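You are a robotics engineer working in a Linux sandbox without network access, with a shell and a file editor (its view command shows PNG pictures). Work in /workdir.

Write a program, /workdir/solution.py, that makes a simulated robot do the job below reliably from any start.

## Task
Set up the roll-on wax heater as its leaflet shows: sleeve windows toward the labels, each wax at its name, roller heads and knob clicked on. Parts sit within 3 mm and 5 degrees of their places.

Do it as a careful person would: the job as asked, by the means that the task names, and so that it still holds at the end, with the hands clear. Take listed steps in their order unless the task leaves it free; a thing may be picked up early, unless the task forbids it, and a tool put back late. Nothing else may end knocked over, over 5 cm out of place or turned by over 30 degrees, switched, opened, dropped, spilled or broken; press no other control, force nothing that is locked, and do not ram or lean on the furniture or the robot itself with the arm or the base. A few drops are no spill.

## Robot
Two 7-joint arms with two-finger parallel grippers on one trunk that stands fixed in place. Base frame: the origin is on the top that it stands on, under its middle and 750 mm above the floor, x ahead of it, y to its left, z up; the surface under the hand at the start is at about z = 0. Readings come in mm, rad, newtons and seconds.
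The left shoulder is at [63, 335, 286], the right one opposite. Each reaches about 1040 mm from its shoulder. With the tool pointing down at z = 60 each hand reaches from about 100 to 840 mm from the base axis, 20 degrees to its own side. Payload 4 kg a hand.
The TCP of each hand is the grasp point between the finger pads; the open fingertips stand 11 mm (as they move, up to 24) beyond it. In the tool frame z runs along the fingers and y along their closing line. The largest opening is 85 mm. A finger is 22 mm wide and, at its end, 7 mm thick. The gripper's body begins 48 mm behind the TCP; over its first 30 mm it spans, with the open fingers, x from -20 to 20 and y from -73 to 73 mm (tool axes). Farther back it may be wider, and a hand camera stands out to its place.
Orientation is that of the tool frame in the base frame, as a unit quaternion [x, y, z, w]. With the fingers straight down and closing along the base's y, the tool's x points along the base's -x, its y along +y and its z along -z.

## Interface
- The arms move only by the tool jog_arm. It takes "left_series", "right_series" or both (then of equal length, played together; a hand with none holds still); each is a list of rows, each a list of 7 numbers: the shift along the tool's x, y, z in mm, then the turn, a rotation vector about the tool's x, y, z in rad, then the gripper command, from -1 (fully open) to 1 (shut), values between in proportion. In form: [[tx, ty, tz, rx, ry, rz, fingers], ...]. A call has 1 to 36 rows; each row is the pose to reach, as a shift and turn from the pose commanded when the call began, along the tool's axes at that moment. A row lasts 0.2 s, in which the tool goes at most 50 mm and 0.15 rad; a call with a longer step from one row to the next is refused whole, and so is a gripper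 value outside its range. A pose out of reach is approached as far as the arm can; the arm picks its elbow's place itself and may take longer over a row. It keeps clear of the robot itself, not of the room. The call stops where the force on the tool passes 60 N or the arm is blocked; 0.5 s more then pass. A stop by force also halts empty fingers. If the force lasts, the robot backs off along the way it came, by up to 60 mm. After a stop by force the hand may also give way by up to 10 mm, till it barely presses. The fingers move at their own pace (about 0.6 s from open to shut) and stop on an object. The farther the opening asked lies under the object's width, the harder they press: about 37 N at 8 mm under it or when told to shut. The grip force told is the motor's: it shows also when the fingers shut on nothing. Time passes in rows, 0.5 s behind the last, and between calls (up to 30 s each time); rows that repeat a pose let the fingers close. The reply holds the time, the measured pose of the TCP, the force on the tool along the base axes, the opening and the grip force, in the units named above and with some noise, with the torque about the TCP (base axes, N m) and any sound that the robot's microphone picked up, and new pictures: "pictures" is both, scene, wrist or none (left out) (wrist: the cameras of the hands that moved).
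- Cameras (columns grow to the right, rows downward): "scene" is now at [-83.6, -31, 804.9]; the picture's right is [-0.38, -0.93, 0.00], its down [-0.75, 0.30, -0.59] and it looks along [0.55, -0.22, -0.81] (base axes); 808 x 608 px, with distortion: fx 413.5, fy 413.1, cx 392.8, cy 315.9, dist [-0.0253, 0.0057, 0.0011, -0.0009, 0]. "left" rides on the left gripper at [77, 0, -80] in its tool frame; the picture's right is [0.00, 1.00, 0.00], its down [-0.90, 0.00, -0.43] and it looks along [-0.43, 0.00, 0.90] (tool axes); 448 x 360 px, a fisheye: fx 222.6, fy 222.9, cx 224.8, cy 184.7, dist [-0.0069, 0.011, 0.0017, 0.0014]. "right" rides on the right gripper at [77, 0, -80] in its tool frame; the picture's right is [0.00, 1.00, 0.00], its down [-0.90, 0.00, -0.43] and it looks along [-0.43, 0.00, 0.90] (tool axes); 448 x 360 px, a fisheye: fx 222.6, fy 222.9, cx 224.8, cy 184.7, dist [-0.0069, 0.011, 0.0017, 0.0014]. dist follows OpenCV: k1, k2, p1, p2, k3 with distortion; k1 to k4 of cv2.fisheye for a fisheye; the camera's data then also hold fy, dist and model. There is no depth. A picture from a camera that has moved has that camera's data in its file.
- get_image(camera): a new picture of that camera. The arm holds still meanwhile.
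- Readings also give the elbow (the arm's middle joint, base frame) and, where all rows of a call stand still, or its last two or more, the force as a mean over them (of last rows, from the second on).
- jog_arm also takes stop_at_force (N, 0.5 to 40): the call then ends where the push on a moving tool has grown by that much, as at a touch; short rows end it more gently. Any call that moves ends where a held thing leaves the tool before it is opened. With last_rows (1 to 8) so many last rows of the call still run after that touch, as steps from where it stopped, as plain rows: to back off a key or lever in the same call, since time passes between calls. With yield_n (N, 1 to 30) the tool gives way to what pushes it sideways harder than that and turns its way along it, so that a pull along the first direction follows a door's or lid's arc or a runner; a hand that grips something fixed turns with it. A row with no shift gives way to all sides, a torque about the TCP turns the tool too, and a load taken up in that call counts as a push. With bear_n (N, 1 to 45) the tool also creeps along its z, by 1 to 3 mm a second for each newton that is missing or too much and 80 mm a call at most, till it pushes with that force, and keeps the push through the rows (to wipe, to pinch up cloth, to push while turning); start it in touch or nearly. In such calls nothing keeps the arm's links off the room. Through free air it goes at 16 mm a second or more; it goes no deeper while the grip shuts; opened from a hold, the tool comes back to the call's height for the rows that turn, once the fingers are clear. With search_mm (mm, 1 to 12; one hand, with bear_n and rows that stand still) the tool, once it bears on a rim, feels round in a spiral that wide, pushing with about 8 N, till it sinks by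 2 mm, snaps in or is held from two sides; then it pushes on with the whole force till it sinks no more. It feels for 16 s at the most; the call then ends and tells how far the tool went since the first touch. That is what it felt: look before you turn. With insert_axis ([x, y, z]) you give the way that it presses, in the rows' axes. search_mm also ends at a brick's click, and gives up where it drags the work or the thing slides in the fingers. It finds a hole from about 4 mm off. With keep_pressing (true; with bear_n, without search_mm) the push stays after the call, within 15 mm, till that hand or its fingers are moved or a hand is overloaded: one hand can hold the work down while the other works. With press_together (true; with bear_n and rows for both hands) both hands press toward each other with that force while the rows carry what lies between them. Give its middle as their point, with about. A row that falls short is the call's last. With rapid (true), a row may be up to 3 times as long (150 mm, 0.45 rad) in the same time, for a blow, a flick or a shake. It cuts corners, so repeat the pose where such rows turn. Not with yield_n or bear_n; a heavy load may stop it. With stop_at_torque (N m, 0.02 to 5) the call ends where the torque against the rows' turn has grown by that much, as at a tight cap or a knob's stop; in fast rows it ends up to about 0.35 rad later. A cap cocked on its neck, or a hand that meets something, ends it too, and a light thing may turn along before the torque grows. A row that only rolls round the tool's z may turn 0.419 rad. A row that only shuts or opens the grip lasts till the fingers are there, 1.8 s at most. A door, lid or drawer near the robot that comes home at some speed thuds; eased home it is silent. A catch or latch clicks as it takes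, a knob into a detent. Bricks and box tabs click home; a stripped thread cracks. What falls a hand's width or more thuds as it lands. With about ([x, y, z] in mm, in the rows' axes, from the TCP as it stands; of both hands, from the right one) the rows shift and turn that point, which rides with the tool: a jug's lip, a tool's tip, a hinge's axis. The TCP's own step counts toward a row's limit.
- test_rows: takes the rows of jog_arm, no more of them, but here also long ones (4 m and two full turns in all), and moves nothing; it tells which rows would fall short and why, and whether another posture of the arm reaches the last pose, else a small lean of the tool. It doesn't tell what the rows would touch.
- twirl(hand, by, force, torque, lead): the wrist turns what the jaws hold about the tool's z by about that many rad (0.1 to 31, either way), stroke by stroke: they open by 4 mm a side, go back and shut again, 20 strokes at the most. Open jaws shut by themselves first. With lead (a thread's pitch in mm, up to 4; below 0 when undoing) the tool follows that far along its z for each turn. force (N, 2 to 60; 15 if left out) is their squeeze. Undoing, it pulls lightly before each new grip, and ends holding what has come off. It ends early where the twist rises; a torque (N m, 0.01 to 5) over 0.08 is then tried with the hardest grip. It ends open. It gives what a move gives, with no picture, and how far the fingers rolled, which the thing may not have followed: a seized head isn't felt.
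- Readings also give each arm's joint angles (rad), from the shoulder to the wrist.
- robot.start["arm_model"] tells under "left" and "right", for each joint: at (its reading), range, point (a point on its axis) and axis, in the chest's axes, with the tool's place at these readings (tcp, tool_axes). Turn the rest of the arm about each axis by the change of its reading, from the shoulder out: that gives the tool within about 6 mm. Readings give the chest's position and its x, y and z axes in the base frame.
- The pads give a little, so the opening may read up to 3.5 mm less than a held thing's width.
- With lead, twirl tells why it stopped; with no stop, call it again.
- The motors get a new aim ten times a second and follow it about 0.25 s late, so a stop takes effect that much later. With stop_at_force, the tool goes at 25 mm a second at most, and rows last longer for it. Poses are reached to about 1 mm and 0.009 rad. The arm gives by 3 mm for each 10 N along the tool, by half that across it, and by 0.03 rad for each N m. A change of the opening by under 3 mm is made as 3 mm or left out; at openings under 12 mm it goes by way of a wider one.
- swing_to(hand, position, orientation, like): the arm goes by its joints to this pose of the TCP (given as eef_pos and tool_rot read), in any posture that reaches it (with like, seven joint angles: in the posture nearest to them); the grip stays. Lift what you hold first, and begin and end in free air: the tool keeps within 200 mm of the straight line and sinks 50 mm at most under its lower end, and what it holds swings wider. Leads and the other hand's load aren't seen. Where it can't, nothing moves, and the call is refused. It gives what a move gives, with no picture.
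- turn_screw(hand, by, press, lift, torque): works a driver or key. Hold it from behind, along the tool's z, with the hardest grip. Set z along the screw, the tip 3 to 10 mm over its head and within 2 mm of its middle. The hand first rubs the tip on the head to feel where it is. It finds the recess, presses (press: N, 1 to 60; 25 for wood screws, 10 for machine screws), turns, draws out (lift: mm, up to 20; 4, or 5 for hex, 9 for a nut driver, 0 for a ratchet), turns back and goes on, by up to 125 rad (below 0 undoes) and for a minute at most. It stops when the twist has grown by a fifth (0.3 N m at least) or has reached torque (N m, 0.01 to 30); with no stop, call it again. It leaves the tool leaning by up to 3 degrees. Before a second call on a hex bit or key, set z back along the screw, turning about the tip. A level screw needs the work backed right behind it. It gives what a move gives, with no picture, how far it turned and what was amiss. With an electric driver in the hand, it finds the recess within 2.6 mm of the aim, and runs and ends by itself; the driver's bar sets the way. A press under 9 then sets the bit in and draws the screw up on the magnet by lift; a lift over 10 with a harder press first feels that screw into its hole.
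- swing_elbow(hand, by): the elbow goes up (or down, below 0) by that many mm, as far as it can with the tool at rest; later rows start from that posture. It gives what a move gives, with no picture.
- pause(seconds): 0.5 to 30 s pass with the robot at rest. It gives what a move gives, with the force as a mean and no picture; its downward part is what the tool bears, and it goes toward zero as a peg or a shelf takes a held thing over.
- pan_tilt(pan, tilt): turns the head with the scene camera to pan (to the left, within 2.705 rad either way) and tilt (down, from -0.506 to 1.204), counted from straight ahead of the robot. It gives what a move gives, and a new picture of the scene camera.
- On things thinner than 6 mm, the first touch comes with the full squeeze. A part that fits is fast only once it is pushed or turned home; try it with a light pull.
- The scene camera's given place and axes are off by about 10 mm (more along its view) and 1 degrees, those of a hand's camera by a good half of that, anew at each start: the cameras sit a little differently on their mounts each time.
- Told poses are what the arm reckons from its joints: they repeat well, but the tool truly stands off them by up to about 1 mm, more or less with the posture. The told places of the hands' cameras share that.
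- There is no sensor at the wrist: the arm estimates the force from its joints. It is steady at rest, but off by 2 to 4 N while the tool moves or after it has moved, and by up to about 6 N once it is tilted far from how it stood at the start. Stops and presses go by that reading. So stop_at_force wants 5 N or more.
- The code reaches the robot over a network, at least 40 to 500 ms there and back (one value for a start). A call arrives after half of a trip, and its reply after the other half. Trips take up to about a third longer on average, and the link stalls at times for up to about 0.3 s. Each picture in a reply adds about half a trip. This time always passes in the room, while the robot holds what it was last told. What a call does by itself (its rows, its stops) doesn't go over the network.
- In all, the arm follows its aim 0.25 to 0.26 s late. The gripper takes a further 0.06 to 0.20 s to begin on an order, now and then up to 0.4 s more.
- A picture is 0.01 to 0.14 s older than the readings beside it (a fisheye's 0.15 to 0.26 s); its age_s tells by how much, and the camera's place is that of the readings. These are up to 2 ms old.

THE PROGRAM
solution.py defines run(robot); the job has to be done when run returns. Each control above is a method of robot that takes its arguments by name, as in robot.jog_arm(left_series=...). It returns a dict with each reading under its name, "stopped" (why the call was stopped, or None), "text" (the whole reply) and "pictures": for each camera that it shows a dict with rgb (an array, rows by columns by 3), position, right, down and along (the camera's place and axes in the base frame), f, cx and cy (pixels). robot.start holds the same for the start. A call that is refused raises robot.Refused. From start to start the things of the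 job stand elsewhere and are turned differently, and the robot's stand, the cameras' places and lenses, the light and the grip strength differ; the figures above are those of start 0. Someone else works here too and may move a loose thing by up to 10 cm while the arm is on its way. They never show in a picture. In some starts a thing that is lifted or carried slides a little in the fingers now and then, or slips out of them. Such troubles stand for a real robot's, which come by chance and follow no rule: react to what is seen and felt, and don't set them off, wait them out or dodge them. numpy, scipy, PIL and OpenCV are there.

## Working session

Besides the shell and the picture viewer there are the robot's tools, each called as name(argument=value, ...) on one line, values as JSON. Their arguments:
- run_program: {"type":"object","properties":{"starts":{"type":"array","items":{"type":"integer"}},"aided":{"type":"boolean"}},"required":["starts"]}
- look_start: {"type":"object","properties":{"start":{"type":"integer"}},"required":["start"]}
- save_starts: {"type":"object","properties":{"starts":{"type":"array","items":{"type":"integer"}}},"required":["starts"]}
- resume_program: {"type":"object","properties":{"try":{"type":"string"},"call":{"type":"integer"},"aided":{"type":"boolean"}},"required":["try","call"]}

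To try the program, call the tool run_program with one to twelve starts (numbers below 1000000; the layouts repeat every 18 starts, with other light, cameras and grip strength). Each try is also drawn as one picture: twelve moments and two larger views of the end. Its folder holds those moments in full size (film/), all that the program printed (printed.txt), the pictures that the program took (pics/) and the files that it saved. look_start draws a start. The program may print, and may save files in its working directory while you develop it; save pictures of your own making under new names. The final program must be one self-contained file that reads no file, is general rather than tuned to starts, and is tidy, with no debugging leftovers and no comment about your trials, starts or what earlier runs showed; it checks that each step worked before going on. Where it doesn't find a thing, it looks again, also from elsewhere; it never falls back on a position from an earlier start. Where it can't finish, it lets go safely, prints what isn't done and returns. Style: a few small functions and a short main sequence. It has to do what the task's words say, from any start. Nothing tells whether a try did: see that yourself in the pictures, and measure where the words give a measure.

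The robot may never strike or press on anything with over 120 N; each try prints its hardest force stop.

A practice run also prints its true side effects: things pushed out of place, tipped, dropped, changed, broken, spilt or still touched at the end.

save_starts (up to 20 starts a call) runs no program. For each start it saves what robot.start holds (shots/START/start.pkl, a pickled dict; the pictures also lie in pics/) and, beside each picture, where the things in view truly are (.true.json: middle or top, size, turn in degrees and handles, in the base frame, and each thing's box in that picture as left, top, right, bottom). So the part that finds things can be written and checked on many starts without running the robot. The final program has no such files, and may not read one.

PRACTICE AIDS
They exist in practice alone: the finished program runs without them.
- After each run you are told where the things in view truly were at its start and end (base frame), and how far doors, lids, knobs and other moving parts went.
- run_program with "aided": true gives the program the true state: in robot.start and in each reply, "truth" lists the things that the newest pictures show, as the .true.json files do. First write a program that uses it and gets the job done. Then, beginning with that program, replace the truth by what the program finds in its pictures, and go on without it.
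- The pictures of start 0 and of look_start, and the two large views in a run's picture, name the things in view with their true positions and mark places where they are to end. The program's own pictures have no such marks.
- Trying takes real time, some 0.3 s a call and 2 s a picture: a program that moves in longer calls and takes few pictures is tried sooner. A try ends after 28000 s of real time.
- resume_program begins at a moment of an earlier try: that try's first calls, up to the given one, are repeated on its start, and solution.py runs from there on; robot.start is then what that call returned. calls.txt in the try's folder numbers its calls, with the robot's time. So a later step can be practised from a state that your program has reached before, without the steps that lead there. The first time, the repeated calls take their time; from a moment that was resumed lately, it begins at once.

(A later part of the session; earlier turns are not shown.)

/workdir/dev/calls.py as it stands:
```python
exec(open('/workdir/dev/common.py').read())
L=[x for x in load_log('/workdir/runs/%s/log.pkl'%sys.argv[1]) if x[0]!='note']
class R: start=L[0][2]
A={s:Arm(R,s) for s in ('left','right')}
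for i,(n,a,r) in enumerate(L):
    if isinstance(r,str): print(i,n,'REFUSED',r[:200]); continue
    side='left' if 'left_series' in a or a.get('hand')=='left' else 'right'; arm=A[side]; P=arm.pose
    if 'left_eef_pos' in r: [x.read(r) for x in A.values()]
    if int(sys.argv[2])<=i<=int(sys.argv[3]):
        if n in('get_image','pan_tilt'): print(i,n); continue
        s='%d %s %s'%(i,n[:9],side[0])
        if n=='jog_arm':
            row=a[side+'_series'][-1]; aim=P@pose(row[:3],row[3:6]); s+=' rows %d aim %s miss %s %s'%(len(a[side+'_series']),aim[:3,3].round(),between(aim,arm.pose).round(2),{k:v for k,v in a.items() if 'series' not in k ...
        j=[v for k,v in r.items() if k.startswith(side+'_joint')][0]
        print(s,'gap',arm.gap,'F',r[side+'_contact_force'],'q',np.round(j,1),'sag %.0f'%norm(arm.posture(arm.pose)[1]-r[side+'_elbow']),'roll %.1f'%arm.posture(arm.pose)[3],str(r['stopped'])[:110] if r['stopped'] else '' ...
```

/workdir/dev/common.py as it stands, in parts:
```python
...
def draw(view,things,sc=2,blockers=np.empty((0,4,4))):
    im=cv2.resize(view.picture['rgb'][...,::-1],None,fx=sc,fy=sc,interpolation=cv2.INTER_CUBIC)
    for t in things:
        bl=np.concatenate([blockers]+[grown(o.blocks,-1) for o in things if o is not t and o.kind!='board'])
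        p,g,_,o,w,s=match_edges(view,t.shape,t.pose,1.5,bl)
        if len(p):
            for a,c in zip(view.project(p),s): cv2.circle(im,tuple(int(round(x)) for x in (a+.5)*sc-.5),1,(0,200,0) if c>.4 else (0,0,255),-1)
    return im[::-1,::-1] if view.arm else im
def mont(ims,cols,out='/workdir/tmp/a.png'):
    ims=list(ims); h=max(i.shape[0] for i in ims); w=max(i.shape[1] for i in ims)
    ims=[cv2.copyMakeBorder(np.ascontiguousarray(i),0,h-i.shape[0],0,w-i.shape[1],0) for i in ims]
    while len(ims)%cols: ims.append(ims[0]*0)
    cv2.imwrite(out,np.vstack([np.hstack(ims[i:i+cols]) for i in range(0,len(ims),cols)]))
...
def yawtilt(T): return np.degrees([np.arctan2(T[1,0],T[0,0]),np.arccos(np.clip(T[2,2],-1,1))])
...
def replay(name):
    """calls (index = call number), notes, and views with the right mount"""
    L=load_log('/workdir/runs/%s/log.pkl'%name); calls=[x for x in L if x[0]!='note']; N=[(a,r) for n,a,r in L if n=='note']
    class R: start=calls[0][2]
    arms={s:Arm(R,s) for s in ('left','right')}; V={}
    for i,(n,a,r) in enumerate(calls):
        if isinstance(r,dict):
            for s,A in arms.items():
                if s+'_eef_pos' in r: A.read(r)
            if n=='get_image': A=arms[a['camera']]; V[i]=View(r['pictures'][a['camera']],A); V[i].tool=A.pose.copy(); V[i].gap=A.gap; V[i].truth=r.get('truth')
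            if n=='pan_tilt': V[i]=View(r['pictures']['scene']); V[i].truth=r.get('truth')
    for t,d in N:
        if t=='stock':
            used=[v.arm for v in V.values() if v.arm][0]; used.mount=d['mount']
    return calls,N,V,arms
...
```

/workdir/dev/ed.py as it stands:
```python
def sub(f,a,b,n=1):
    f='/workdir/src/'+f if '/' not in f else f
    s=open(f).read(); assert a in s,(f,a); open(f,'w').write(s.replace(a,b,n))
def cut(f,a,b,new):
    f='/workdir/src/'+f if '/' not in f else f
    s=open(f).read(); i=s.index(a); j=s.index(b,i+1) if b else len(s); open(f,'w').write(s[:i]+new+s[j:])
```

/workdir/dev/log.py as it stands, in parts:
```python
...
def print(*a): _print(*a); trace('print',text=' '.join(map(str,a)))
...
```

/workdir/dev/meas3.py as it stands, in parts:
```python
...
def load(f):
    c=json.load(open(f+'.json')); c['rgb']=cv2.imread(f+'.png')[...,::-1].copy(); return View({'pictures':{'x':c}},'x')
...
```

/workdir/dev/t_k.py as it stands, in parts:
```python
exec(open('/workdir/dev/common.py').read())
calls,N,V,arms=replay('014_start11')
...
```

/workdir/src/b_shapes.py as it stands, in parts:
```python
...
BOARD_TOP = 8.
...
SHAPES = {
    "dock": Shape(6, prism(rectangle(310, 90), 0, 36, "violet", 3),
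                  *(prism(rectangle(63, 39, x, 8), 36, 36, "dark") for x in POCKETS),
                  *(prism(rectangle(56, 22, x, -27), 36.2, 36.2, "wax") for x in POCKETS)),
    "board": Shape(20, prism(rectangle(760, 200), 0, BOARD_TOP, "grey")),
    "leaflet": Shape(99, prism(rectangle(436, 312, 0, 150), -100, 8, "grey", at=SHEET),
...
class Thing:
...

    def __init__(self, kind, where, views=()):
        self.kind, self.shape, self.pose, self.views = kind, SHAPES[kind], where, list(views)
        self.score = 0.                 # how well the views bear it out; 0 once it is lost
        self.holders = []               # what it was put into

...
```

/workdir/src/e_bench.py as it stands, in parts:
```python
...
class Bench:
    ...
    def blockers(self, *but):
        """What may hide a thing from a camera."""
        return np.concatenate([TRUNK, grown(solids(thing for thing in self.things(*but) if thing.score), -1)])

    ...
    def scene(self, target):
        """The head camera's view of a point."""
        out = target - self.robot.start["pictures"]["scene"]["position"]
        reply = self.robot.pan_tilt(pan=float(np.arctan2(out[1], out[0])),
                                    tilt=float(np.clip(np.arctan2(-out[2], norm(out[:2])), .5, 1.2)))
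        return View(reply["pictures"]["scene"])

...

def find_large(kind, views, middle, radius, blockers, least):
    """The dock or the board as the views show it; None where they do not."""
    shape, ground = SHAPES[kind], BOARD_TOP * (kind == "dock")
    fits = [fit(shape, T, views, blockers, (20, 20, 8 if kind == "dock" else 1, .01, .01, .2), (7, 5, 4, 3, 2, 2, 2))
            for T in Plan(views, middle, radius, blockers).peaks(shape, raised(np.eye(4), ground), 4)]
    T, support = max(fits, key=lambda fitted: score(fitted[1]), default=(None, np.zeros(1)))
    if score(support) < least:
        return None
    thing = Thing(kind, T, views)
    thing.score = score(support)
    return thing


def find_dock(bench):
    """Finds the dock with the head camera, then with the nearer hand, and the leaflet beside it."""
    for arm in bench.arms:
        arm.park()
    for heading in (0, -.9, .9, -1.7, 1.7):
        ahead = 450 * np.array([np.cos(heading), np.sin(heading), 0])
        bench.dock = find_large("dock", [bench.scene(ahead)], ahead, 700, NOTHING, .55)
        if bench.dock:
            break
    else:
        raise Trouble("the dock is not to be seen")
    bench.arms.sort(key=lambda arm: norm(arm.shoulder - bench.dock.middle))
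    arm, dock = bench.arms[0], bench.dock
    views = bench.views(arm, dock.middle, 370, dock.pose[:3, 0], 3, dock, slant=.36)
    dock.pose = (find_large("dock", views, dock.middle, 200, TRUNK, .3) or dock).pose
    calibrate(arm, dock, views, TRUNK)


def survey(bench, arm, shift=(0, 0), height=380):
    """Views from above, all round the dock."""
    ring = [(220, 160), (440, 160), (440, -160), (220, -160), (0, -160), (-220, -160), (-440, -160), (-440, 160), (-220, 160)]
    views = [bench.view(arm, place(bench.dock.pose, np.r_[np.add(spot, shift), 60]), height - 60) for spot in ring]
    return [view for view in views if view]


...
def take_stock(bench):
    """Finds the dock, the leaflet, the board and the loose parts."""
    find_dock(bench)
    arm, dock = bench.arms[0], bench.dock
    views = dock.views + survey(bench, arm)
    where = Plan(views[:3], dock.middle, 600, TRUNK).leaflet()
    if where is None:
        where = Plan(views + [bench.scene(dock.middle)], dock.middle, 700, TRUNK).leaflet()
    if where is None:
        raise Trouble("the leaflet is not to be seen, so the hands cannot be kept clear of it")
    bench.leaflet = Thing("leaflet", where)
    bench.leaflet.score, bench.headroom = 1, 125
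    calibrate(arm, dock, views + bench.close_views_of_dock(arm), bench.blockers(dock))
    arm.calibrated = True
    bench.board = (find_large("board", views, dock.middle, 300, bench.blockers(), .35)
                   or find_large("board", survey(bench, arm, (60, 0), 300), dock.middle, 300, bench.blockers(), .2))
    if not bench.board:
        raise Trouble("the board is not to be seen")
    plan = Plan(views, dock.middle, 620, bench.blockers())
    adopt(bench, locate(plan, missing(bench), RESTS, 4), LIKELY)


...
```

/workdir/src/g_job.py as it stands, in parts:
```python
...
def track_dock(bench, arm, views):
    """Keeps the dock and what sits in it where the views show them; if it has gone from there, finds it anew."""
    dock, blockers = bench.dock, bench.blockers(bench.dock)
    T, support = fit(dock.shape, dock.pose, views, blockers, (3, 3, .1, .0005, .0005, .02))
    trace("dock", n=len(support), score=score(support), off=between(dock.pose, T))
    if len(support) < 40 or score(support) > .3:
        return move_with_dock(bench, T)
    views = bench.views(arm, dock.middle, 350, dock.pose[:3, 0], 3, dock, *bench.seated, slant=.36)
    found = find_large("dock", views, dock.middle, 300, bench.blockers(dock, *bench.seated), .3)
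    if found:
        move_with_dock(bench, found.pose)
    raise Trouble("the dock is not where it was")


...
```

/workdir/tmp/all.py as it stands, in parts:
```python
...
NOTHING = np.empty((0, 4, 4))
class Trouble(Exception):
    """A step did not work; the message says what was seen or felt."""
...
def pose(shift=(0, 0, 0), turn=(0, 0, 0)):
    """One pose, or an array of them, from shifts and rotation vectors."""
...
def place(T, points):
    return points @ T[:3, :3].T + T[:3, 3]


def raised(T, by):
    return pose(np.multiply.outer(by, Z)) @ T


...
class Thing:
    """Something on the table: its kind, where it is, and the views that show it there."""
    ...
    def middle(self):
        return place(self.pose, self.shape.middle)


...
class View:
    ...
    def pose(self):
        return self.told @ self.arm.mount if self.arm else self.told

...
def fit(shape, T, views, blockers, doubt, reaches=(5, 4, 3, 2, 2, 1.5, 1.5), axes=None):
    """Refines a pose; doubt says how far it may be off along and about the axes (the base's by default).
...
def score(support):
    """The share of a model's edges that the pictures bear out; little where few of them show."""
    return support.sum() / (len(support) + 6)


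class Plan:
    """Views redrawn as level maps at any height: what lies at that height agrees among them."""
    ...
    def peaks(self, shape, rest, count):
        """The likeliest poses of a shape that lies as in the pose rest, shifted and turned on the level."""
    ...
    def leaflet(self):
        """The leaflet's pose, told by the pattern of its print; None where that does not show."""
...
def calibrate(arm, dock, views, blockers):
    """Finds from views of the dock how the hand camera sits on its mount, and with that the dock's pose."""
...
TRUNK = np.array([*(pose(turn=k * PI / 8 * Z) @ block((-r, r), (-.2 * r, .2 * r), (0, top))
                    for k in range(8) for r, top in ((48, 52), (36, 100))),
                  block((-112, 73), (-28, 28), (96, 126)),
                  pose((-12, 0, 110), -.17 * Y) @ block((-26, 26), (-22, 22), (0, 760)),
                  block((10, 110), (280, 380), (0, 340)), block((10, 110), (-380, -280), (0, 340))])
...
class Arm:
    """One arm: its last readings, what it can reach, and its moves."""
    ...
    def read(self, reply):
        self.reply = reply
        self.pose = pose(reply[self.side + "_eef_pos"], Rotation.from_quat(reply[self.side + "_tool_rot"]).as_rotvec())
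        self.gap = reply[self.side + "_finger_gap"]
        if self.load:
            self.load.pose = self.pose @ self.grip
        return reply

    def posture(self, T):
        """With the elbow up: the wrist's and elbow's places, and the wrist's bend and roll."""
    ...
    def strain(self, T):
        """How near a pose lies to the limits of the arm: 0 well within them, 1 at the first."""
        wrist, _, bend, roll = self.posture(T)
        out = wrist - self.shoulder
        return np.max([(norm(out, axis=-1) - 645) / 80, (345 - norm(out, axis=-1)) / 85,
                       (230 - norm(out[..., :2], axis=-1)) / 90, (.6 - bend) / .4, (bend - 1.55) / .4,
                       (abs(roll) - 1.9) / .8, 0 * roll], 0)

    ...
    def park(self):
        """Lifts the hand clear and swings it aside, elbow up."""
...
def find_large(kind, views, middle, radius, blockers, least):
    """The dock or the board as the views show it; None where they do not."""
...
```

```bash
cd /workdir; python3 dev/notes.py 015_start7 45 125 | cut -c1-260; python3 dev/calls.py 015_start7 70 110 | grep -v get_im | cut -c1-330 | sed 's/q \[.*roll//'
```

```text
45 stock things=
   dock 0.83 [ 295. -222.    8.] yaw -45 tilt 0
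   leaflet 1.00 [ 439. -218.    0.] yaw -51 tilt 0
   knob 0.81 [ 158. -256.    8.] yaw 115 tilt 0
   aloe 0.80 [ 583. -619.   15.] yaw 10 tilt 90
   sleeve 0.80 [ 86. -90.   8.] yaw 122 tilt 1
   sleeve 0.79 [  55. -157.    8.] yaw -15 tilt 0
   sleeve 0.76 [179.  20.   4.] yaw -9 tilt 13
   cover 0.73 [ 116. -209.    7.] yaw 135 tilt 2
   honey 0.72 [ 604. -454.    8.] yaw 149 tilt 0
   rose 0.70 [ 380. -668.    1.] yaw 76 tilt 0
   head 0.70 [ 371. -509.    6.] yaw 142 tilt 15
   cover 0.67 [ 154. -170.   14.] yaw 135 tilt 90
   sleeve 0.61 [ 474. -338.   26.] yaw -45 tilt 89
   head 0.61 [ 528. -423.    4.] yaw 136 tilt 15
   head 0.59 [ 469. -479.   25.] yaw 135 tilt 102
   board 0.69 [ 326. -312.   -1.] yaw 135 tilt 0 mount=[1.3 3.1 5.4] y0 t1
50 inspect kind=knob lost=False found=0.79 [ 158.2 -255.7    8.1] y112 t0
50 move name=knob side=right cost=7.64 seats=False skew=0 grip=[ -6.1 -10.5  31. ] y-120 t150 end=[ 542.1 -548.4    8.5] y15 t0 part=[ 158.2 -255.7    8.1] y112 t0
55 pick n=58 score=0.55 off=[0.1 0.1 -0.1 | 0.0 -0.0 -0.1]
58 shut gap=29.60 off=[0.3 -0.3 0.0 | 0.0 -0.1 -0.2]
63 load n=43 kept=0.55 slid=0.59 off=[-0.0 0.0 0.2 | 0.0 -0.1 -0.0]
65 down touched=True off=[0.1 -1.1 0.3 | 0.2 -0.1 -0.1]
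72 inspect kind=knob lost=False found=0.82 [ 543.5 -548.5    8. ] y17 t0
72 move name=knob side=right cost=3.46 seats=True skew=0 grip=[-0.  -0.  28.2] y-90 t180 end=[ 388.6 -309.5   44.2] y45 t0 part=[ 543.5 -548.5    8. ] y17 t0
75 pick n=58 score=0.70 off=[-0.1 0.2 -0.0 | -0.0 -0.0 -0.1]
78 shut gap=29.60 off=[-0.0 0.4 0.4 | -0.1 0.3 -0.1]
81 load n=40 kept=0.59 slid=0.60 off=[-0.5 0.0 -0.3 | 0.0 0.0 0.0]
81 dock n=122 score=0.58 off=[-0.2 0.0 0.0 | -0.0 0.0 -0.0]
83 load n=40 kept=0.33 slid=0.33 off=[0.0 0.1 -0.0 | 0.0 -0.0 -0.0]
83 dock n=103 score=0.54 off=[-0.4 0.1 0.0 | 0.0 0.0 0.1]
85 touch over=-0.42 off=[0.3 -0.1 0.4 | 0.0 0.1 -0.2]
86 press force=26 z=67.50 clicked=False
87 press force=40 z=67.30 clicked=False
88 load n=32 kept=0.50 slid=0.55 off=[-0.1 0.1 -0.1 | -0.0 -0.0 -0.0]
88 in over=-4.75 clicked=False
93 press force=30 z=81.20 clicked=False
94 press force=40 z=80.70 clicked=False
95 press force=40 z=80.60 clicked=False
100 dock n=607 score=0.54 off=[0.4 0.2 0.0 | -0.0 0.0 -0.0]
100 check score=0.35 off=[1.5 -4.9 -2.8 | -0.9 -0.0 -0.8]
100 print text=knob: the knob does not show in its seat as it should
111 inspect kind=knob lost=False found=None
115 search kind=knob left=3 things=
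   
123 search kind=knob left=2 things=
   
70 jog_arm r rows 30 aim [ 530. -535.  145.] miss [-0.1  -0.32  0.2  -0.01  0.    0.  ]  gap 85.2 F [-0.4, 1.4, 1.6]  1.5  
71 jog_arm r rows 8 aim [ 525. -531.  145.] miss [ 0.21 -0.22 -0.14  0.   -0.    0.  ]  gap 85.2 F [0.5, 1.9, 0.4]  1.8  
73 jog_arm r rows 30 aim [ 543. -548.  170.] miss [ 0.09 -0.46 -0.6  -0.   -0.    0.  ]  gap 50.4 F [-0.2, 0.2, -1.2]  -0.8  
74 jog_arm r rows 7 aim [ 543. -549.   86.] miss [ 0.06  0.75  0.92  0.   -0.   -0.01]  gap 50.4 F [1.3, 1.1, 2.2]  -0.8  
76 jog_arm r rows 3 aim [ 543. -548.   76.] miss [-0.24 -0.53 -0.43 -0.01 -0.   -0.  ]  gap 50.4 F [1.0, -0.3, 0.3]  -0.9  
77 jog_arm r rows 11 aim [ 543. -548.   36.] miss [-0.22  0.35  0.87 -0.    0.   -0.  ] {'stop_at_force': 9} gap 50.4 F [0.9, -0.4, 0.9]  -0.9  
78 jog_arm r rows 1 aim [ 543. -548.   35.] miss [ 0.19  0.06 -0.5  -0.    0.    0.  ]  gap 29.6 F [0.9, -0.3, 1.2]  -0.9  
79 jog_arm r rows 3 aim [ 543. -548.   61.] miss [ 0.52 -0.68 -0.4  -0.    0.   -0.  ]  gap 29.6 F [0.5, 1.5, 1.8]  -0.9  
80 jog_arm r rows 20 aim [ 389. -309.  128.] miss [-0.55  0.62  0.43  0.    0.    0.  ]  gap 29.6 F [2.2, 1.4, 2.3]  -0.9  
82 jog_arm r rows 4 aim [ 389. -310.   97.] miss [ 0.18 -0.76  0.43  0.01 -0.   -0.01]  gap 29.6 F [1.9, -0.1, -0.2]  -0.8  
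84 jog_arm r rows 3 aim [ 389. -309.   88.] miss [ 0.08  0.09 -0.08 -0.    0.    0.  ]  gap 29.6 F [1.1, -0.1, 0.1]  -0.9  
85 jog_arm r rows 13 aim [ 389. -309.   64.] miss [ 0.31 -0.1  -7.58  0.    0.   -0.  ] {'stop_at_force': 8} gap 29.6 F [0.0, 1.4, 0.0]  -0.9 stopped in row 12 (right hand): the force on the tool changed by as much as was asked; the commanded pose now  
86 jog_arm r rows 23 aim [ 389. -309.   42.] miss [  2.77  -0.06 -25.12  -0.01   0.     0.  ] {'stop_at_force': 26} gap 29.6 F [-0.4, 1.4, 1.4]  -0.9 stopped in row 13 (right hand): the force on the tool changed by as much as was asked; the commanded pose now  
87 jog_arm r rows 30 aim [ 391. -311.   29.] miss [  0.22   0.14 -38.47  -0.01  -0.    -0.  ] {'stop_at_force': 40} gap 29.6 F [-0.1, 0.7, 1.9]  -0.9 stopped in row 14 (right hand): the force on the tool changed by as much as was asked; the commanded pose now  
89 jog_arm r rows 1 aim [ 391. -311.   67.] miss [-0.    0.14  0.    0.01  0.01  0.  ]  gap 50.4 F [0.7, 1.2, 0.4]  -0.9  
90 jog_arm r rows 4 aim [ 391. -311.  117.] miss [-0.03 -0.12  0.29 -0.    0.   -0.  ]  gap 50.4 F [-0.1, 0.8, 0.6]  -0.9  
91 jog_arm r rows 24 aim [ 388. -309.  128.] miss [-0.96  0.24 -0.07  0.01  0.   -0.  ]  gap 0.0 F [0.0, 1.6, 1.2]  0.7  
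92 jog_arm r rows 16 aim [ 388. -309.   83.] miss [ 0.6  -0.33  0.63 -0.   -0.   -0.  ] {'stop_at_force': 8} gap 0.0 F [1.9, 0.2, 0.8]  0.7  
93 jog_arm r rows 25 aim [ 389. -308.   51.] miss [  4.69   3.45 -30.72  -0.01   0.02  -0.  ] {'stop_at_force': 30} gap 0.0 F [2.5, -0.7, 2.2]  0.7 stopped in row 14 (right hand): the force on the tool changed by as much as was asked; the commanded pose now  
94 jog_arm r rows 30 aim [ 394. -307.   43.] miss [  4.13   1.16 -38.11  -0.01   0.01  -0.  ] {'stop_at_force': 40} gap 0.0 F [0.4, 0.6, 3.7]  0.7 stopped in row 15 (right hand): the force on the tool changed by as much as was asked; the commanded pose now  
95 jog_arm r rows 10 aim [ 397. -305.   42.] miss [  1.21   0.88 -38.54  -0.    -0.    -0.  ] {'stop_at_force': 40} gap 0.0 F [-0.6, -0.5, 5.5]  0.7 stopped in row 6 (right hand): the force on the tool changed by as much as was asked; the commanded pose now l 
96 jog_arm r rows 4 aim [ 388. -309.  138.] miss [-0.39 -0.04  1.03 -0.   -0.    0.  ]  gap 0.0 F [1.8, 1.4, 0.6]  0.7  
98 jog_arm r rows 30 aim [ 384. -313.  170.] miss [ 0.09 -0.49 -0.38 -0.   -0.    0.01]  gap 85.2 F [0.4, 1.5, 0.8]  -1.6  
99 jog_arm r rows 9 aim [ 383. -314.  152.] miss [ 0.16 -0.1   0.03  0.    0.   -0.01]  gap 85.2 F [-1.5, 0.9, 1.0]  -2.0  
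101 jog_arm r rows 30 aim [ 388. -312.  170.] miss [ 0.2   0.03  0.03 -0.    0.01  0.  ]  gap 85.2 F [0.5, 0.9, 0.1]  0.2  
102 jog_arm r rows 24 aim [ 392. -310.  140.] miss [ 0.48 -0.66  0.16  0.    0.01 -0.  ]  gap 85.2 F [-1.2, 0.8, 0.1]  1.9  
104 jog_arm r rows 30 aim [ 394. -313.  170.] miss [ 0.44 -0.65 -0.62 -0.    0.01 -0.  ]  gap 85.2 F [-0.8, 1.6, 2.0]  -0.2  
105 jog_arm r rows 9 aim [ 395. -313.  140.] miss [-0.4   0.59  0.34 -0.   -0.    0.  ]  gap 85.2 F [1.4, 2.0, 0.9]  -0.6  
107 jog_arm r rows 22 aim [ 406. -299.  233.] miss [-0.05  0.29  0.09 -0.    0.    0.01]  gap 85.2 F [2.7, -0.2, 1.2]  0.7  
109 jog_arm r rows 30 aim [ 385. -326.  233.] miss [ 0.45  0.04  0.49  0.   -0.   -0.  ]  gap 85.2 F [0.1, 1.2, 1.7]  -2.0  
110 jog_arm r rows 5 aim [ 384. -327.  233.] miss [-0.73 -0.09 -0.31 -0.01  0.   -0.  ]  gap 85.2 F [-1.5, -0.4, 1.9]  -2.1  
```

```bash
cd /workdir && cat > dev/t_d7.py <<'EOF'
exec(open('/workdir/dev/common.py').read())
for r in sys.argv[1:]:
    calls,N,V,arms=replay(r)
    for a in arms.values(): a.mount=np.eye(4)
    tr=[t for v in V.values() for t in v.truth if 'dock' in t['name']][0]
    sv=[v for v in V.values() if not v.arm][0]
    d=find_large('dock',[sv],450*X,700,NOTHING,.55)
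    print(r,tr['centre'],tr['yaw'],'scene',d.middle.round(),yawtilt(d.pose),d.score)
    views=[v for v in V.values() if v.arm][:3]; shape=d.shape
    for T in Plan(views,d.middle,200,TRUNK).peaks(shape,raised(np.eye(4),8),4)+[d.pose]:
        F,s=fit(shape,T,views,TRUNK,(20,20,8,.01,.01,.2),(7,5,4,3,2,2,2)); print('   ',T[:3,3].round(),yawtilt(T)[0].round(),'->',F[:3,3].round(),yawtilt(F)[0].round(),score(s).round(2),len(s))
mont([draw(v,[Thing('dock',F)],1.5) for v in views],3)
EOF
python3 dev/t_d7.py 015_start8 015_start16 015_start1 015_start7
```

```text
015_start8 [355.0, -281.0, 32.0] -45.0 scene [ 355. -285.   10.] [-44.98   0.49] 0.7560283438925794
    [ 349. -282.    8.] -45.0 -> [ 352. -281.    5.] -44.0 0.51 1026
    [ 409. -342.    8.] -45.0 -> [ 412. -340.    6.] -44.0 0.39 1053
    [ 289. -222.    8.] -41.0 -> [ 291. -220.    1.] -43.0 0.35 968
    [ 389. -202.    8.] -41.0 -> [ 392. -202.    6.] -41.0 0.2 963
    [ 355. -285.   -8.] -45.0 -> [ 355. -281.   -0.] -45.0 0.49 1026
015_start16 [508.0, -289.0, 32.0] 140.0 scene [ 532. -309.   32.] [139.4   0.6] 0.8030134580690415
    [ 506. -285.    8.] 142.0 -> [ 508. -288.   22.] 140.0 0.46 1026
    [ 576. -345.    8.] 138.0 -> [ 573. -343.   19.] 138.0 0.35 1004
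    [ 446. -235.    8.] 142.0 -> [ 446. -236.   22.] 140.0 0.37 1053
    [ 576. -275.    8.] -41.0 -> [ 574. -274.   14.] -40.0 0.29 963
    [ 532. -309.   14.] 139.0 -> [ 531. -309.   24.] 140.0 0.36 1023
015_start1 [428.0, -215.0, 32.0] -46.0 scene [ 424. -210.   15.] [-46.45   0.51] 0.7768740473920572
    [ 428. -216.    8.] -49.0 -> [ 426. -215.   -5.] -46.0 0.57 1026
    [ 488. -276.    8.] -49.0 -> [ 485. -276.   -2.] -47.0 0.38 1053
    [ 368. -146.    8.] -49.0 -> [ 367. -151.   -4.] -47.0 0.4 992
    [ 478. -146.    8.] 138.0 -> [ 475. -146.   14.] 138.0 0.21 963
    [ 424. -210.   -3.] -46.0 -> [ 426. -214.   -7.] -46.0 0.57 1026
015_start7 [355.0, -281.0, 32.0] -45.0 scene [ 337. -284.   27.] [-45.34   0.17] 0.829396845528701
    [ 351. -290.    8.] -49.0 -> [ 354. -288.    7.] -48.0 0.32 1010
    [ 411. -330.    8.] -41.0 -> [ 415. -336.   -2.] -42.0 0.3 990
    [ 291. -220.    8.] -41.0 -> [ 292. -220.   -6.] -44.0 0.39 935
    [ 391. -200.    8.] -45.0 -> [ 391. -200.    2.] -45.0 0.23 965
    [ 337. -284.    9.] -45.0 -> [ 339. -284.   19.] -44.0 0.23 1026
```

```bash
cd /workdir && cat > /tmp/e.py <<'EOF'
exec(open('/workdir/dev/ed.py').read())
cut('e_bench.py','def find_large(','def survey(','''def find_large(kind, views, middle, radius, blockers, least):
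    """The dock or the board as the views show it; None where they do not."""
    shape, found = SHAPES[kind], []
    doubt, reaches = (20, 20, 8 if kind == "dock" else 1, .01, .01, .2), (8, 6, 5, 4, 3, 2, 2, 2)
    for T in Plan(views, middle, radius, blockers).peaks(shape, raised(np.eye(4), BOARD_TOP * (kind == "dock")), 5):
        T, support = fit(shape, T, views, blockers, doubt, reaches)
        if kind == "dock":              # judged view by view, for the camera may not be calibrated yet
            support = np.concatenate([fit(shape, T, [view], blockers, doubt, reaches)[1] for view in views])
        found.append(Thing(kind, T, views, score(support)))
    return max((thing for thing in found if thing.score > least), key=lambda thing: thing.score, default=None)


def find_dock(bench):
    """Finds the dock with the head camera, then with the nearer hand, whose camera is calibrated on it."""
    for heading in (0, -.9, .9, -.45, .45, -1.7, 1.7):
        for arm in bench.arms:
            arm.park()
        ahead = 450 * np.array([np.cos(heading), np.sin(heading), 0])
        dock = bench.dock = find_large("dock", [bench.scene(ahead)], ahead, 700, NOTHING, .55)
        if dock:
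            bench.arms.sort(key=lambda arm: norm(arm.shoulder - dock.middle))
            views = bench.views(bench.arms[0], dock.middle, 370, place(dock.pose, heading * Y + X) - dock.pose[:3, 3], 3, dock, slant=.36)
            bench.dock = find_large("dock", views, dock.middle, 200, TRUNK, .6)
        if bench.dock:
            return calibrate(bench.arms[0], bench.dock, views, TRUNK)
    raise Trouble("the dock is not to be seen")


''')
sub('b_shapes.py','''    def __init__(self, kind, where, views=()):''','''    def __init__(self, kind, where, views=(), score=0.):''')
sub('b_shapes.py','''        self.score = 0.                 # how''','''        self.score = score              # how''')
sub('e_bench.py','''    bench.leaflet = Thing("leaflet", where)
    bench.leaflet.score, bench.headroom = 1, 125
''','''    bench.leaflet, bench.headroom = Thing("leaflet", where, score=1.), 125
''')
sub('e_bench.py','place(dock.pose, heading * Y + X) - dock.pose[:3, 3]','dock.pose[:3, :3] @ (1, heading, 0)')
sub('g_job.py','bench.blockers(dock, *bench.seated), .3)','bench.blockers(dock, *bench.seated), .45)')
EOF
python3 /tmp/e.py; cat > dev/t_d7.py <<'EOF'
exec(open('/workdir/dev/common.py').read())
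import builtins
for r in sorted(x[14:] for a in sys.argv[1:] for x in glob.glob('/workdir/runs/'+a)):
    calls,N,V,arms=replay(r)
    for a in arms.values(): a.mount=np.eye(4)
    tr=[t for v in V.values() for t in v.truth if 'dock' in t['name']][0]
    sv=[v for v in V.values() if not v.arm][0]
    L=[]; T0=Thing
    class Thing(T0):
        def __init__(s,*a,**k): T0.__init__(s,*a,**k); L.append(round(float(s.score),2))
    d=find_large('dock',[sv],450*X,700,NOTHING,.55); a=L[:]; L.clear()
    views=[v for v in V.values() if v.arm][:3]
    e=find_large('dock',views,d.middle,200,TRUNK,.3); Thing=T0
    print(r,(d.middle-tr['centre'])[:2].round(),a,(e.middle-tr['centre'])[:2].round(),L,flush=True)
EOF
python3 dev/t_d7.py '013*' '014*' '015*'
```

```text
013_start2 [ 4. -5.] [0.84, 0.55, 0.37, 0.18, 0.3] [-4. -0.] [0.77, 0.52, 0.56, 0.33, 0.35]
013_start3 [ 5. -7.] [0.78, 0.51, 0.22, 0.51, 0.22] [-1.  1.] [0.71, 0.53, 0.5, 0.27, 0.22]
013_start9 [ 3. -6.] [0.79, 0.5, 0.51, 0.24, 0.32] [ 0. -1.] [0.76, 0.52, 0.55, 0.34, 0.25]
014_start0 [-6. 10.] [0.81, 0.52, 0.53, 0.22, 0.23] [ 0. -1.] [0.78, 0.54, 0.54, 0.33, 0.35]
014_start10 [ 19. -14.] [0.77, 0.53, 0.56, 0.16, 0.18] [-1.  5.] [0.8, 0.53, 0.54, 0.27, 0.3]
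014_start11 [14. -6.] [0.81, 0.56, 0.49, 0.23, 0.21] [-1.  5.] [0.77, 0.53, 0.52, 0.24, 0.26]
014_start14 [-2.  6.] [0.8, 0.53, 0.24, 0.57, 0.17] [ 2. -0.] [0.75, 0.52, 0.49, 0.28, 0.21]
014_start16 [ 24. -20.] [0.8, 0.5, 0.17, 0.22, 0.15] [0. 0.] [0.8, 0.55, 0.52, 0.36, 0.29]
014_start5 [10. 10.] [0.8, 0.51, 0.54, 0.15, 0.15] [-2.  1.] [0.76, 0.47, 0.32, 0.28, 0.21]
015_start1 [-4.  5.] [0.78, 0.56, 0.55, 0.25, 0.2] [-2.  0.] [0.74, 0.53, 0.53, 0.22, 0.3]
015_start13 [-2.  9.] [0.81, 0.52, 0.57, 0.21, 0.19] [2. 1.] [0.75, 0.52, 0.49, 0.29, 0.22]
015_start15 [13.  1.] [0.78, 0.5, 0.53, 0.17, 0.21] [-1.  1.] [0.81, 0.55, 0.57, 0.22, 0.22]
015_start16 [ 24. -20.] [0.8, 0.5, 0.17, 0.22, 0.15] [0. 0.] [0.8, 0.56, 0.52, 0.36, 0.29]
015_start4 [10.  4.] [0.79, 0.53, 0.55, 0.19, 0.18] [-1.  1.] [0.76, 0.51, 0.54, 0.28, 0.32]
015_start6 [ -3. -16.] [0.79, 0.51, 0.56, 0.16, 0.17] [-3. -0.] [0.68, 0.47, 0.22, 0.19, 0.3]
015_start7 [-18.  -3.] [0.83, 0.35, 0.56, 0.18, 0.17] [ 0. -4.] [0.8, 0.55, 0.55, 0.25, 0.24]
015_start8 [-0. -4.] [0.76, 0.5, 0.45, 0.27, 0.14] [-3.  0.] [0.73, 0.51, 0.52, 0.23, 0.23]
```

```bash
cd /workdir && python3 dev/notes.py 015_start8 40 160 stock,move,inspect| cut -c1-260 | head -30; python3 dev/calls.py 015_start8 132 146 | grep -v get_im | cut -c1-330
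```

```text
43 stock things=
   dock 0.76 [ 355. -281.    8.] yaw -45 tilt 0
   leaflet 1.00 [ 439. -217.    0.] yaw -44 tilt 0
   aloe 0.84 [ 335. -490.   12.] yaw 106 tilt 90
   sleeve 0.79 [  58. -103.    8.] yaw 72 tilt 0
   sleeve 0.78 [113.  16.   8.] yaw 76 tilt 14
   knob 0.77 [ 183. -298.    8.] yaw -4 tilt 4
   cover 0.74 [ 259. -105.    7.] yaw 44 tilt 3
   honey 0.73 [ 659. -539.   24.] yaw -26 tilt 90
   rose 0.71 [ 449. -609.   25.] yaw -15 tilt 90
   head 0.68 [ 428. -521.    7.] yaw 135 tilt 4
   cover 0.67 [ 249. -336.    6.] yaw 18 tilt 1
   sleeve 0.67 [  -4. -229.   -1.] yaw 10 tilt 1
   cover 0.65 [ 173. -124.    7.] yaw 90 tilt 1
   head 0.64 [ 527. -420.    9.] yaw 135 tilt 2
   head 0.63 [ 478. -471.    9.] yaw 134 tilt 13
   board 0.68 [ 326. -310.   -1.] yaw 135 tilt 0 mount=[1.  2.4 4.8] y1 t0
48 inspect kind=knob lost=False found=0.73 [ 183.4 -297.7    7.9] y-4 t0
48 move name=knob side=right cost=6.74 seats=False skew=0 grip=[ 9.2 -5.3 28.4] y-30 t150 end=[ 545.3 -571.5    9. ] y75 t0 part=[ 183.4 -297.7    7.9] y-4 t0
67 inspect kind=knob lost=False found=0.78 [ 545.4 -571.5    7.9] y78 t0
67 move name=knob side=right cost=3.35 seats=True skew=0 grip=[-0.   0.  28.2] y165 t180 end=[ 448.7 -368.9   44. ] y135 t0 part=[ 545.4 -571.5    7.9] y78 t0
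93 inspect kind=sleeve lost=False found=0.76 [  58.1 -102.8    8.1] y72 t0
93 move name=honey sleeve side=right cost=3.79 seats=True skew=0 grip=[ 3.5 -0.  84.9] y-0 t165 end=[ 286.5 -201.4   24. ] y-45 t0 part=[  58.1 -102.8    8.1] y72 t0
119 inspect kind=sleeve lost=False found=0.73 [112.5  15.7   8.1] y76 t14
119 move name=rose sleeve side=right cost=5.05 seats=True skew=0 grip=[ 9.7 -0.  80.1] y-0 t165 end=[ 346.8 -261.5   24. ] y-45 t0 part=[112.5  15.7   8.1] y76 t14
132 jog_arm r rows 3 aim [ 354. -269.  129.] miss [-0.23  0.52  0.28 -0.    0.    0.  ]  gap 38.1 F [-0.3, 1.4, 1.5] q [ 0.4  0.4  0.5  2.1 -0.4  0.9 -0.4] sag 60 roll -0.6  
133 jog_arm r rows 17 aim [ 354. -269.   96.] miss [-2.29  0.11 -7.97 -0.   -0.    0.  ] {'stop_at_force': 8} gap 38.1 F [0.5, 0.1, 2.2] q [ 0.4  0.5  0.5  2.1 -0.5  0.9 -0.3] sag 63 roll -0.6 stopped in row 16 (right hand): the force on the tool changed by as much as was asked; the commanded pose now  
135 jog_arm r rows 1 aim [ 354. -269.  104.] miss [-0.  0.  0. -0. -0. -0.]  gap 57.9 F [0.4, 0.3, 1.3] q [ 0.4  0.5  0.5  2.1 -0.5  0.9 -0.3] sag 63 roll -0.6  
136 jog_arm r rows 4 aim [ 364. -278.  152.] miss [ 0.26 -0.67 -0.22 -0.    0.   -0.  ]  gap 57.9 F [2.1, 1.2, -2.3] q [ 0.4  0.4  0.5  2.  -0.4  1.  -0.4] sag 57 roll -0.6  
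138 jog_arm r rows 22 aim [ 341. -267.  167.] miss [ 0.5 -0.3 -0.1 -0.  -0.  -0. ]  gap 85.1 F [2.2, -0.4, -0.1] q [ 0.8  0.1  0.8  2.4 -0.3  0.6 -2.1] sag 20 roll -2.2  
140 jog_arm r rows 30 aim [  34. -381.  350.] miss [-0.24 -0.57 -1.5   0.    0.    0.  ]  gap 85.1 F [0.3, 0.5, -1.7] q [-1.  -0.8  0.6  2.1  0.   1.7 -0.1] sag 390 roll 1.2  
141 swing_elb r gap 85.1 F [-0.6, 0.7, -1.3] q [-2.3 -0.4  0.2  2.1 -0.1  1.8  1. ] sag 73 roll 1.2  
142 jog_arm r rows 16 aim [ -56. -228.  164.] miss [ 129.07  -96.28 -146.66   -0.03   -0.02    0.12]  gap 85.1 F [0.5, -2.6, -1.1] q [-1.3 -0.8  0.6  2.1  0.1  1.9  0.3] sag 391 roll 1.7  
143 jog_arm r rows 16 aim [ -56. -228.  164.] miss [ 127.05  -96.07 -148.27   -0.03   -0.02    0.12]  gap 85.1 F [0.5, -1.8, -0.9] q [-1.3 -0.8  0.6  2.1  0.1  1.9  0.3] sag 394 roll 1.7  
144 jog_arm r rows 16 aim [ -56. -228.  164.] miss [ 127.07  -96.16 -148.23   -0.03   -0.02    0.12]  gap 85.1 F [0.3, -1.8, -0.9] q [-1.3 -0.8  0.6  2.1  0.1  1.9  0.3] sag 394 roll 1.7  
145 jog_arm r rows 16 aim [ -56. -228.  164.] miss [ 127.07  -96.16 -148.23   -0.03   -0.02    0.12]  gap 85.1 F [0.4, -1.9, -0.9] q [-1.3 -0.8  0.6  2.1  0.1  1.9  0.3] sag 394 roll 1.7  
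146 jog_arm r rows 16 aim [ -56. -228.  164.] miss [ 127.02  -96.33 -148.6    -0.03   -0.02    0.12]  gap 85.1 F [0.2, -2.2, -1.1] q [-1.3 -0.8  0.6  2.1  0.1  1.9  0.3] sag 394 roll 1.7  
```

```bash
cd /workdir && cat > dev/t_self.py <<'EOF'
exec(open('/workdir/dev/common.py').read())
def raw(f):
    with open(f,'rb') as h:
        while True:
            try: n,a,r=pickle.load(h)
            except Exception: break
            if n!='note' and isinstance(r,dict): yield n,a,r
            elif n!='note': yield n,a,None
rows=[]
def dseg(p,a,b):
    t=np.clip((p-a)@(b-a)/((b-a)@(b-a)),0,1); return norm(p-a-t[...,None]*(b-a),axis=-1)
for d in sorted(x for a in sys.argv[1:] for x in glob.glob('/workdir/runs/'+a)):
    A=None; prev=0
    for i,(n,a,r) in enumerate(raw(d+'/log.pkl')):
        if A is None:
            class R: start=r
            A={s:Arm(R,s) for s in ('left','right')}
        if not r or 'left_eef_pos' not in r: continue
        side='left' if 'left_series' in a else 'right'; arm=A[side]; P=arm.pose
        [x.read(r) for x in A.values()]
        if n=='jog_arm' and len(a)==1:
            row=a[side+'_series'][-1]; aim=P@pose(row[:3],row[3:6]); miss=norm(aim[:3,3]-arm.pose[:3,3])
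            path=P@pose(*np.split(np.array(a[side+'_series'])[:,:6],2,1))
            ds=[dseg(place(T,np.array([(0,0,0.),(77,0,-100),(0,0,-200)])),arm.shoulder,arm.posture(T)[1]) for T in path]
            w,e,bend,roll=arm.posture(path); wr=norm((w-arm.shoulder)[:,:2],axis=1)
            rows.append((miss,d[14:],i,np.min(ds,0).round(),round(arm.strain(path).max(),2),wr.min().round(),np.round(r[side+'_joint angles'],1),round(norm(arm.posture(arm.pose)[1]-r[side+'_elbow']))))
seen=set()
for r in rows:
    if r[0]>8 and (r[1],r[2]//30) not in seen: seen.add((r[1],r[2]//30)); print('MISS %.0f'%r[0],*r[1:])
for r in sorted([r for r in rows if r[0]<8],key=lambda r:r[3].min())[:14]: print('ok',*r[1:])
EOF
python3 dev/t_self.py '014*' '015*'
```

```text
MISS 17 014_start0 256 [532. 432. 377.] 0.23 613.0 [-0.9  1.1 -0.3  1.2 -0.6  1.   1.9] 61
MISS 209 014_start0 358 [436. 426. 348.] 0.17 505.0 [-0.8  0.9 -0.2  1.1 -0.7  1.2  1.8] 34
MISS 16 014_start16 201 [424. 357. 328.] 0.75 308.0 [-3.1 -1.2 -1.6  0.7 -1.9  1.7  1.3] 170
MISS 163 014_start16 476 [554. 502. 388.] 0.0 584.0 [-3.1 -1.2 -1.5  1.2 -1.8  1.5  1.1] 272
MISS 17 014_start16 558 [489. 456. 371.] 0.84 502.0 [-3.1 -1.2 -1.6  0.6 -1.5  1.5  0.5] 141
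MISS 30 014_start16 848 [568. 519. 395.] 0.67 570.0 [-3.1 -1.3 -1.6  0.7 -1.7  1.3  0.7] 183
MISS 190 014_start5 341 [412. 405. 320.] 0.41 431.0 [-0.5  0.8 -0.   0.8 -0.2  1.7 -0.8] 9
MISS 79 014_start5 508 [423. 432. 351.] -0.0 426.0 [ 0.2  0.5  0.2  1.6 -0.1  1.1 -0.7] 17
MISS 260 015_start15 107 [315. 334. 288.] 0.0 311.0 [ 1.   0.1 -0.2  2.   0.   1.  -1. ] 14
MISS 230 015_start15 655 [440. 443. 359.] -0.0 462.0 [-0.3  0.7 -0.   1.3  0.   1.2  1.4] 12
MISS 8 015_start15 1093 [449. 452. 362.] -0.0 472.0 [ 0.1  0.5 -0.   1.6  0.   1.1 -0.9] 11
MISS 22 015_start16 260 [399. 330. 328.] 0.0 350.0 [-0.   0.3 -0.5  1.9  0.5  0.9  1.7] 46
MISS 12 015_start16 300 [472. 394. 358.] -0.0 413.0 [-0.2  0.5  0.2  1.9 -0.4  0.7 -1.6] 25
MISS 176 015_start4 84 [350. 356. 314.] 0.0 346.0 [ 0.8  0.2 -0.2  1.9  0.1  1.   0.2] 21
MISS 290 015_start7 283 [ 73. 129. 210.] 0.94 146.0 [-0.7  0.8  2.6  2.  -0.   2.   2.8] 400
MISS 209 015_start7 357 [223. 222. 211.] 0.57 192.0 [-3.1 -1.6  0.6  2.2  0.9  2.1  0.2] 565
MISS 218 015_start8 142 [ 68. 137. 201.] 0.84 154.0 [-1.3 -0.8  0.6  2.1  0.1  1.9  0.3] 391
MISS 218 015_start8 150 [ 76. 137. 205.] 0.67 170.0 [-1.3 -0.8  0.6  2.1  0.1  1.9  0.3] 394
ok 015_start8 140 [ 75. 184. 201.] 0.95 144.0 [-1.  -0.8  0.6  2.1  0.   1.7 -0.1] 390
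ok 015_start8 157 [ 85. 160. 217.] 1.04 170.0 [-1.3 -0.8  0.6  1.9  0.   2.   0.3] 381
ok 015_start8 24 [120. 142. 220.] 0.66 170.0 [-0.1 -0.6 -0.7  2.1 -0.2  1.6 -1.5] 260
ok 015_start8 27 [120. 142. 220.] 0.86 153.0 [ 1.1 -0.2 -1.4  1.9  0.2  1.3 -1.7] 88
ok 015_start6 45 [214. 121. 194.] 0.81 197.0 [ 0.7 -0.  -0.5  2.4  0.2  0.9  2.4] 4
ok 015_start6 47 [213. 121. 195.] 0.8 198.0 [ 0.5  0.1 -0.3  2.2  0.   1.1  1.8] 18
ok 015_start7 49 [181. 122. 189.] 0.68 208.0 [ 0.9 -0.   0.2  2.4  0.   1.   2.4] 8
ok 015_start7 51 [180. 122. 189.] 0.68 208.0 [ 0.8  0.4  0.9  2.2 -0.3  1.2  0.7] 100
ok 014_start16 512 [143. 124. 184.] 0.67 190.0 [ 1.  -0.3 -1.2  2.3 -0.1  0.9 -1.3] 127
ok 015_start16 768 [145. 124. 190.] 0.67 233.0 [-0.3  0.  -0.5  2.3 -0.1  1.2  2.4] 11
ok 015_start16 770 [145. 124. 190.] 1.0 233.0 [ 0.6  0.1 -1.2  2.2 -0.1  1.   2.1] 46
ok 014_start16 510 [145. 125. 190.] 0.66 233.0 [ 0.4  0.1 -0.9  2.3  0.1  1.2 -2.5] 22
ok 015_start7 352 [125. 131. 200.] 0.76 193.0 [-2.6  0.1  1.4  2.3 -0.   1.2  2.5] 36
ok 015_start7 724 [157. 127. 186.] 0.74 185.0 [ 0.4 -0.2 -0.8  2.3 -0.3  1.2  2.6] 79
```

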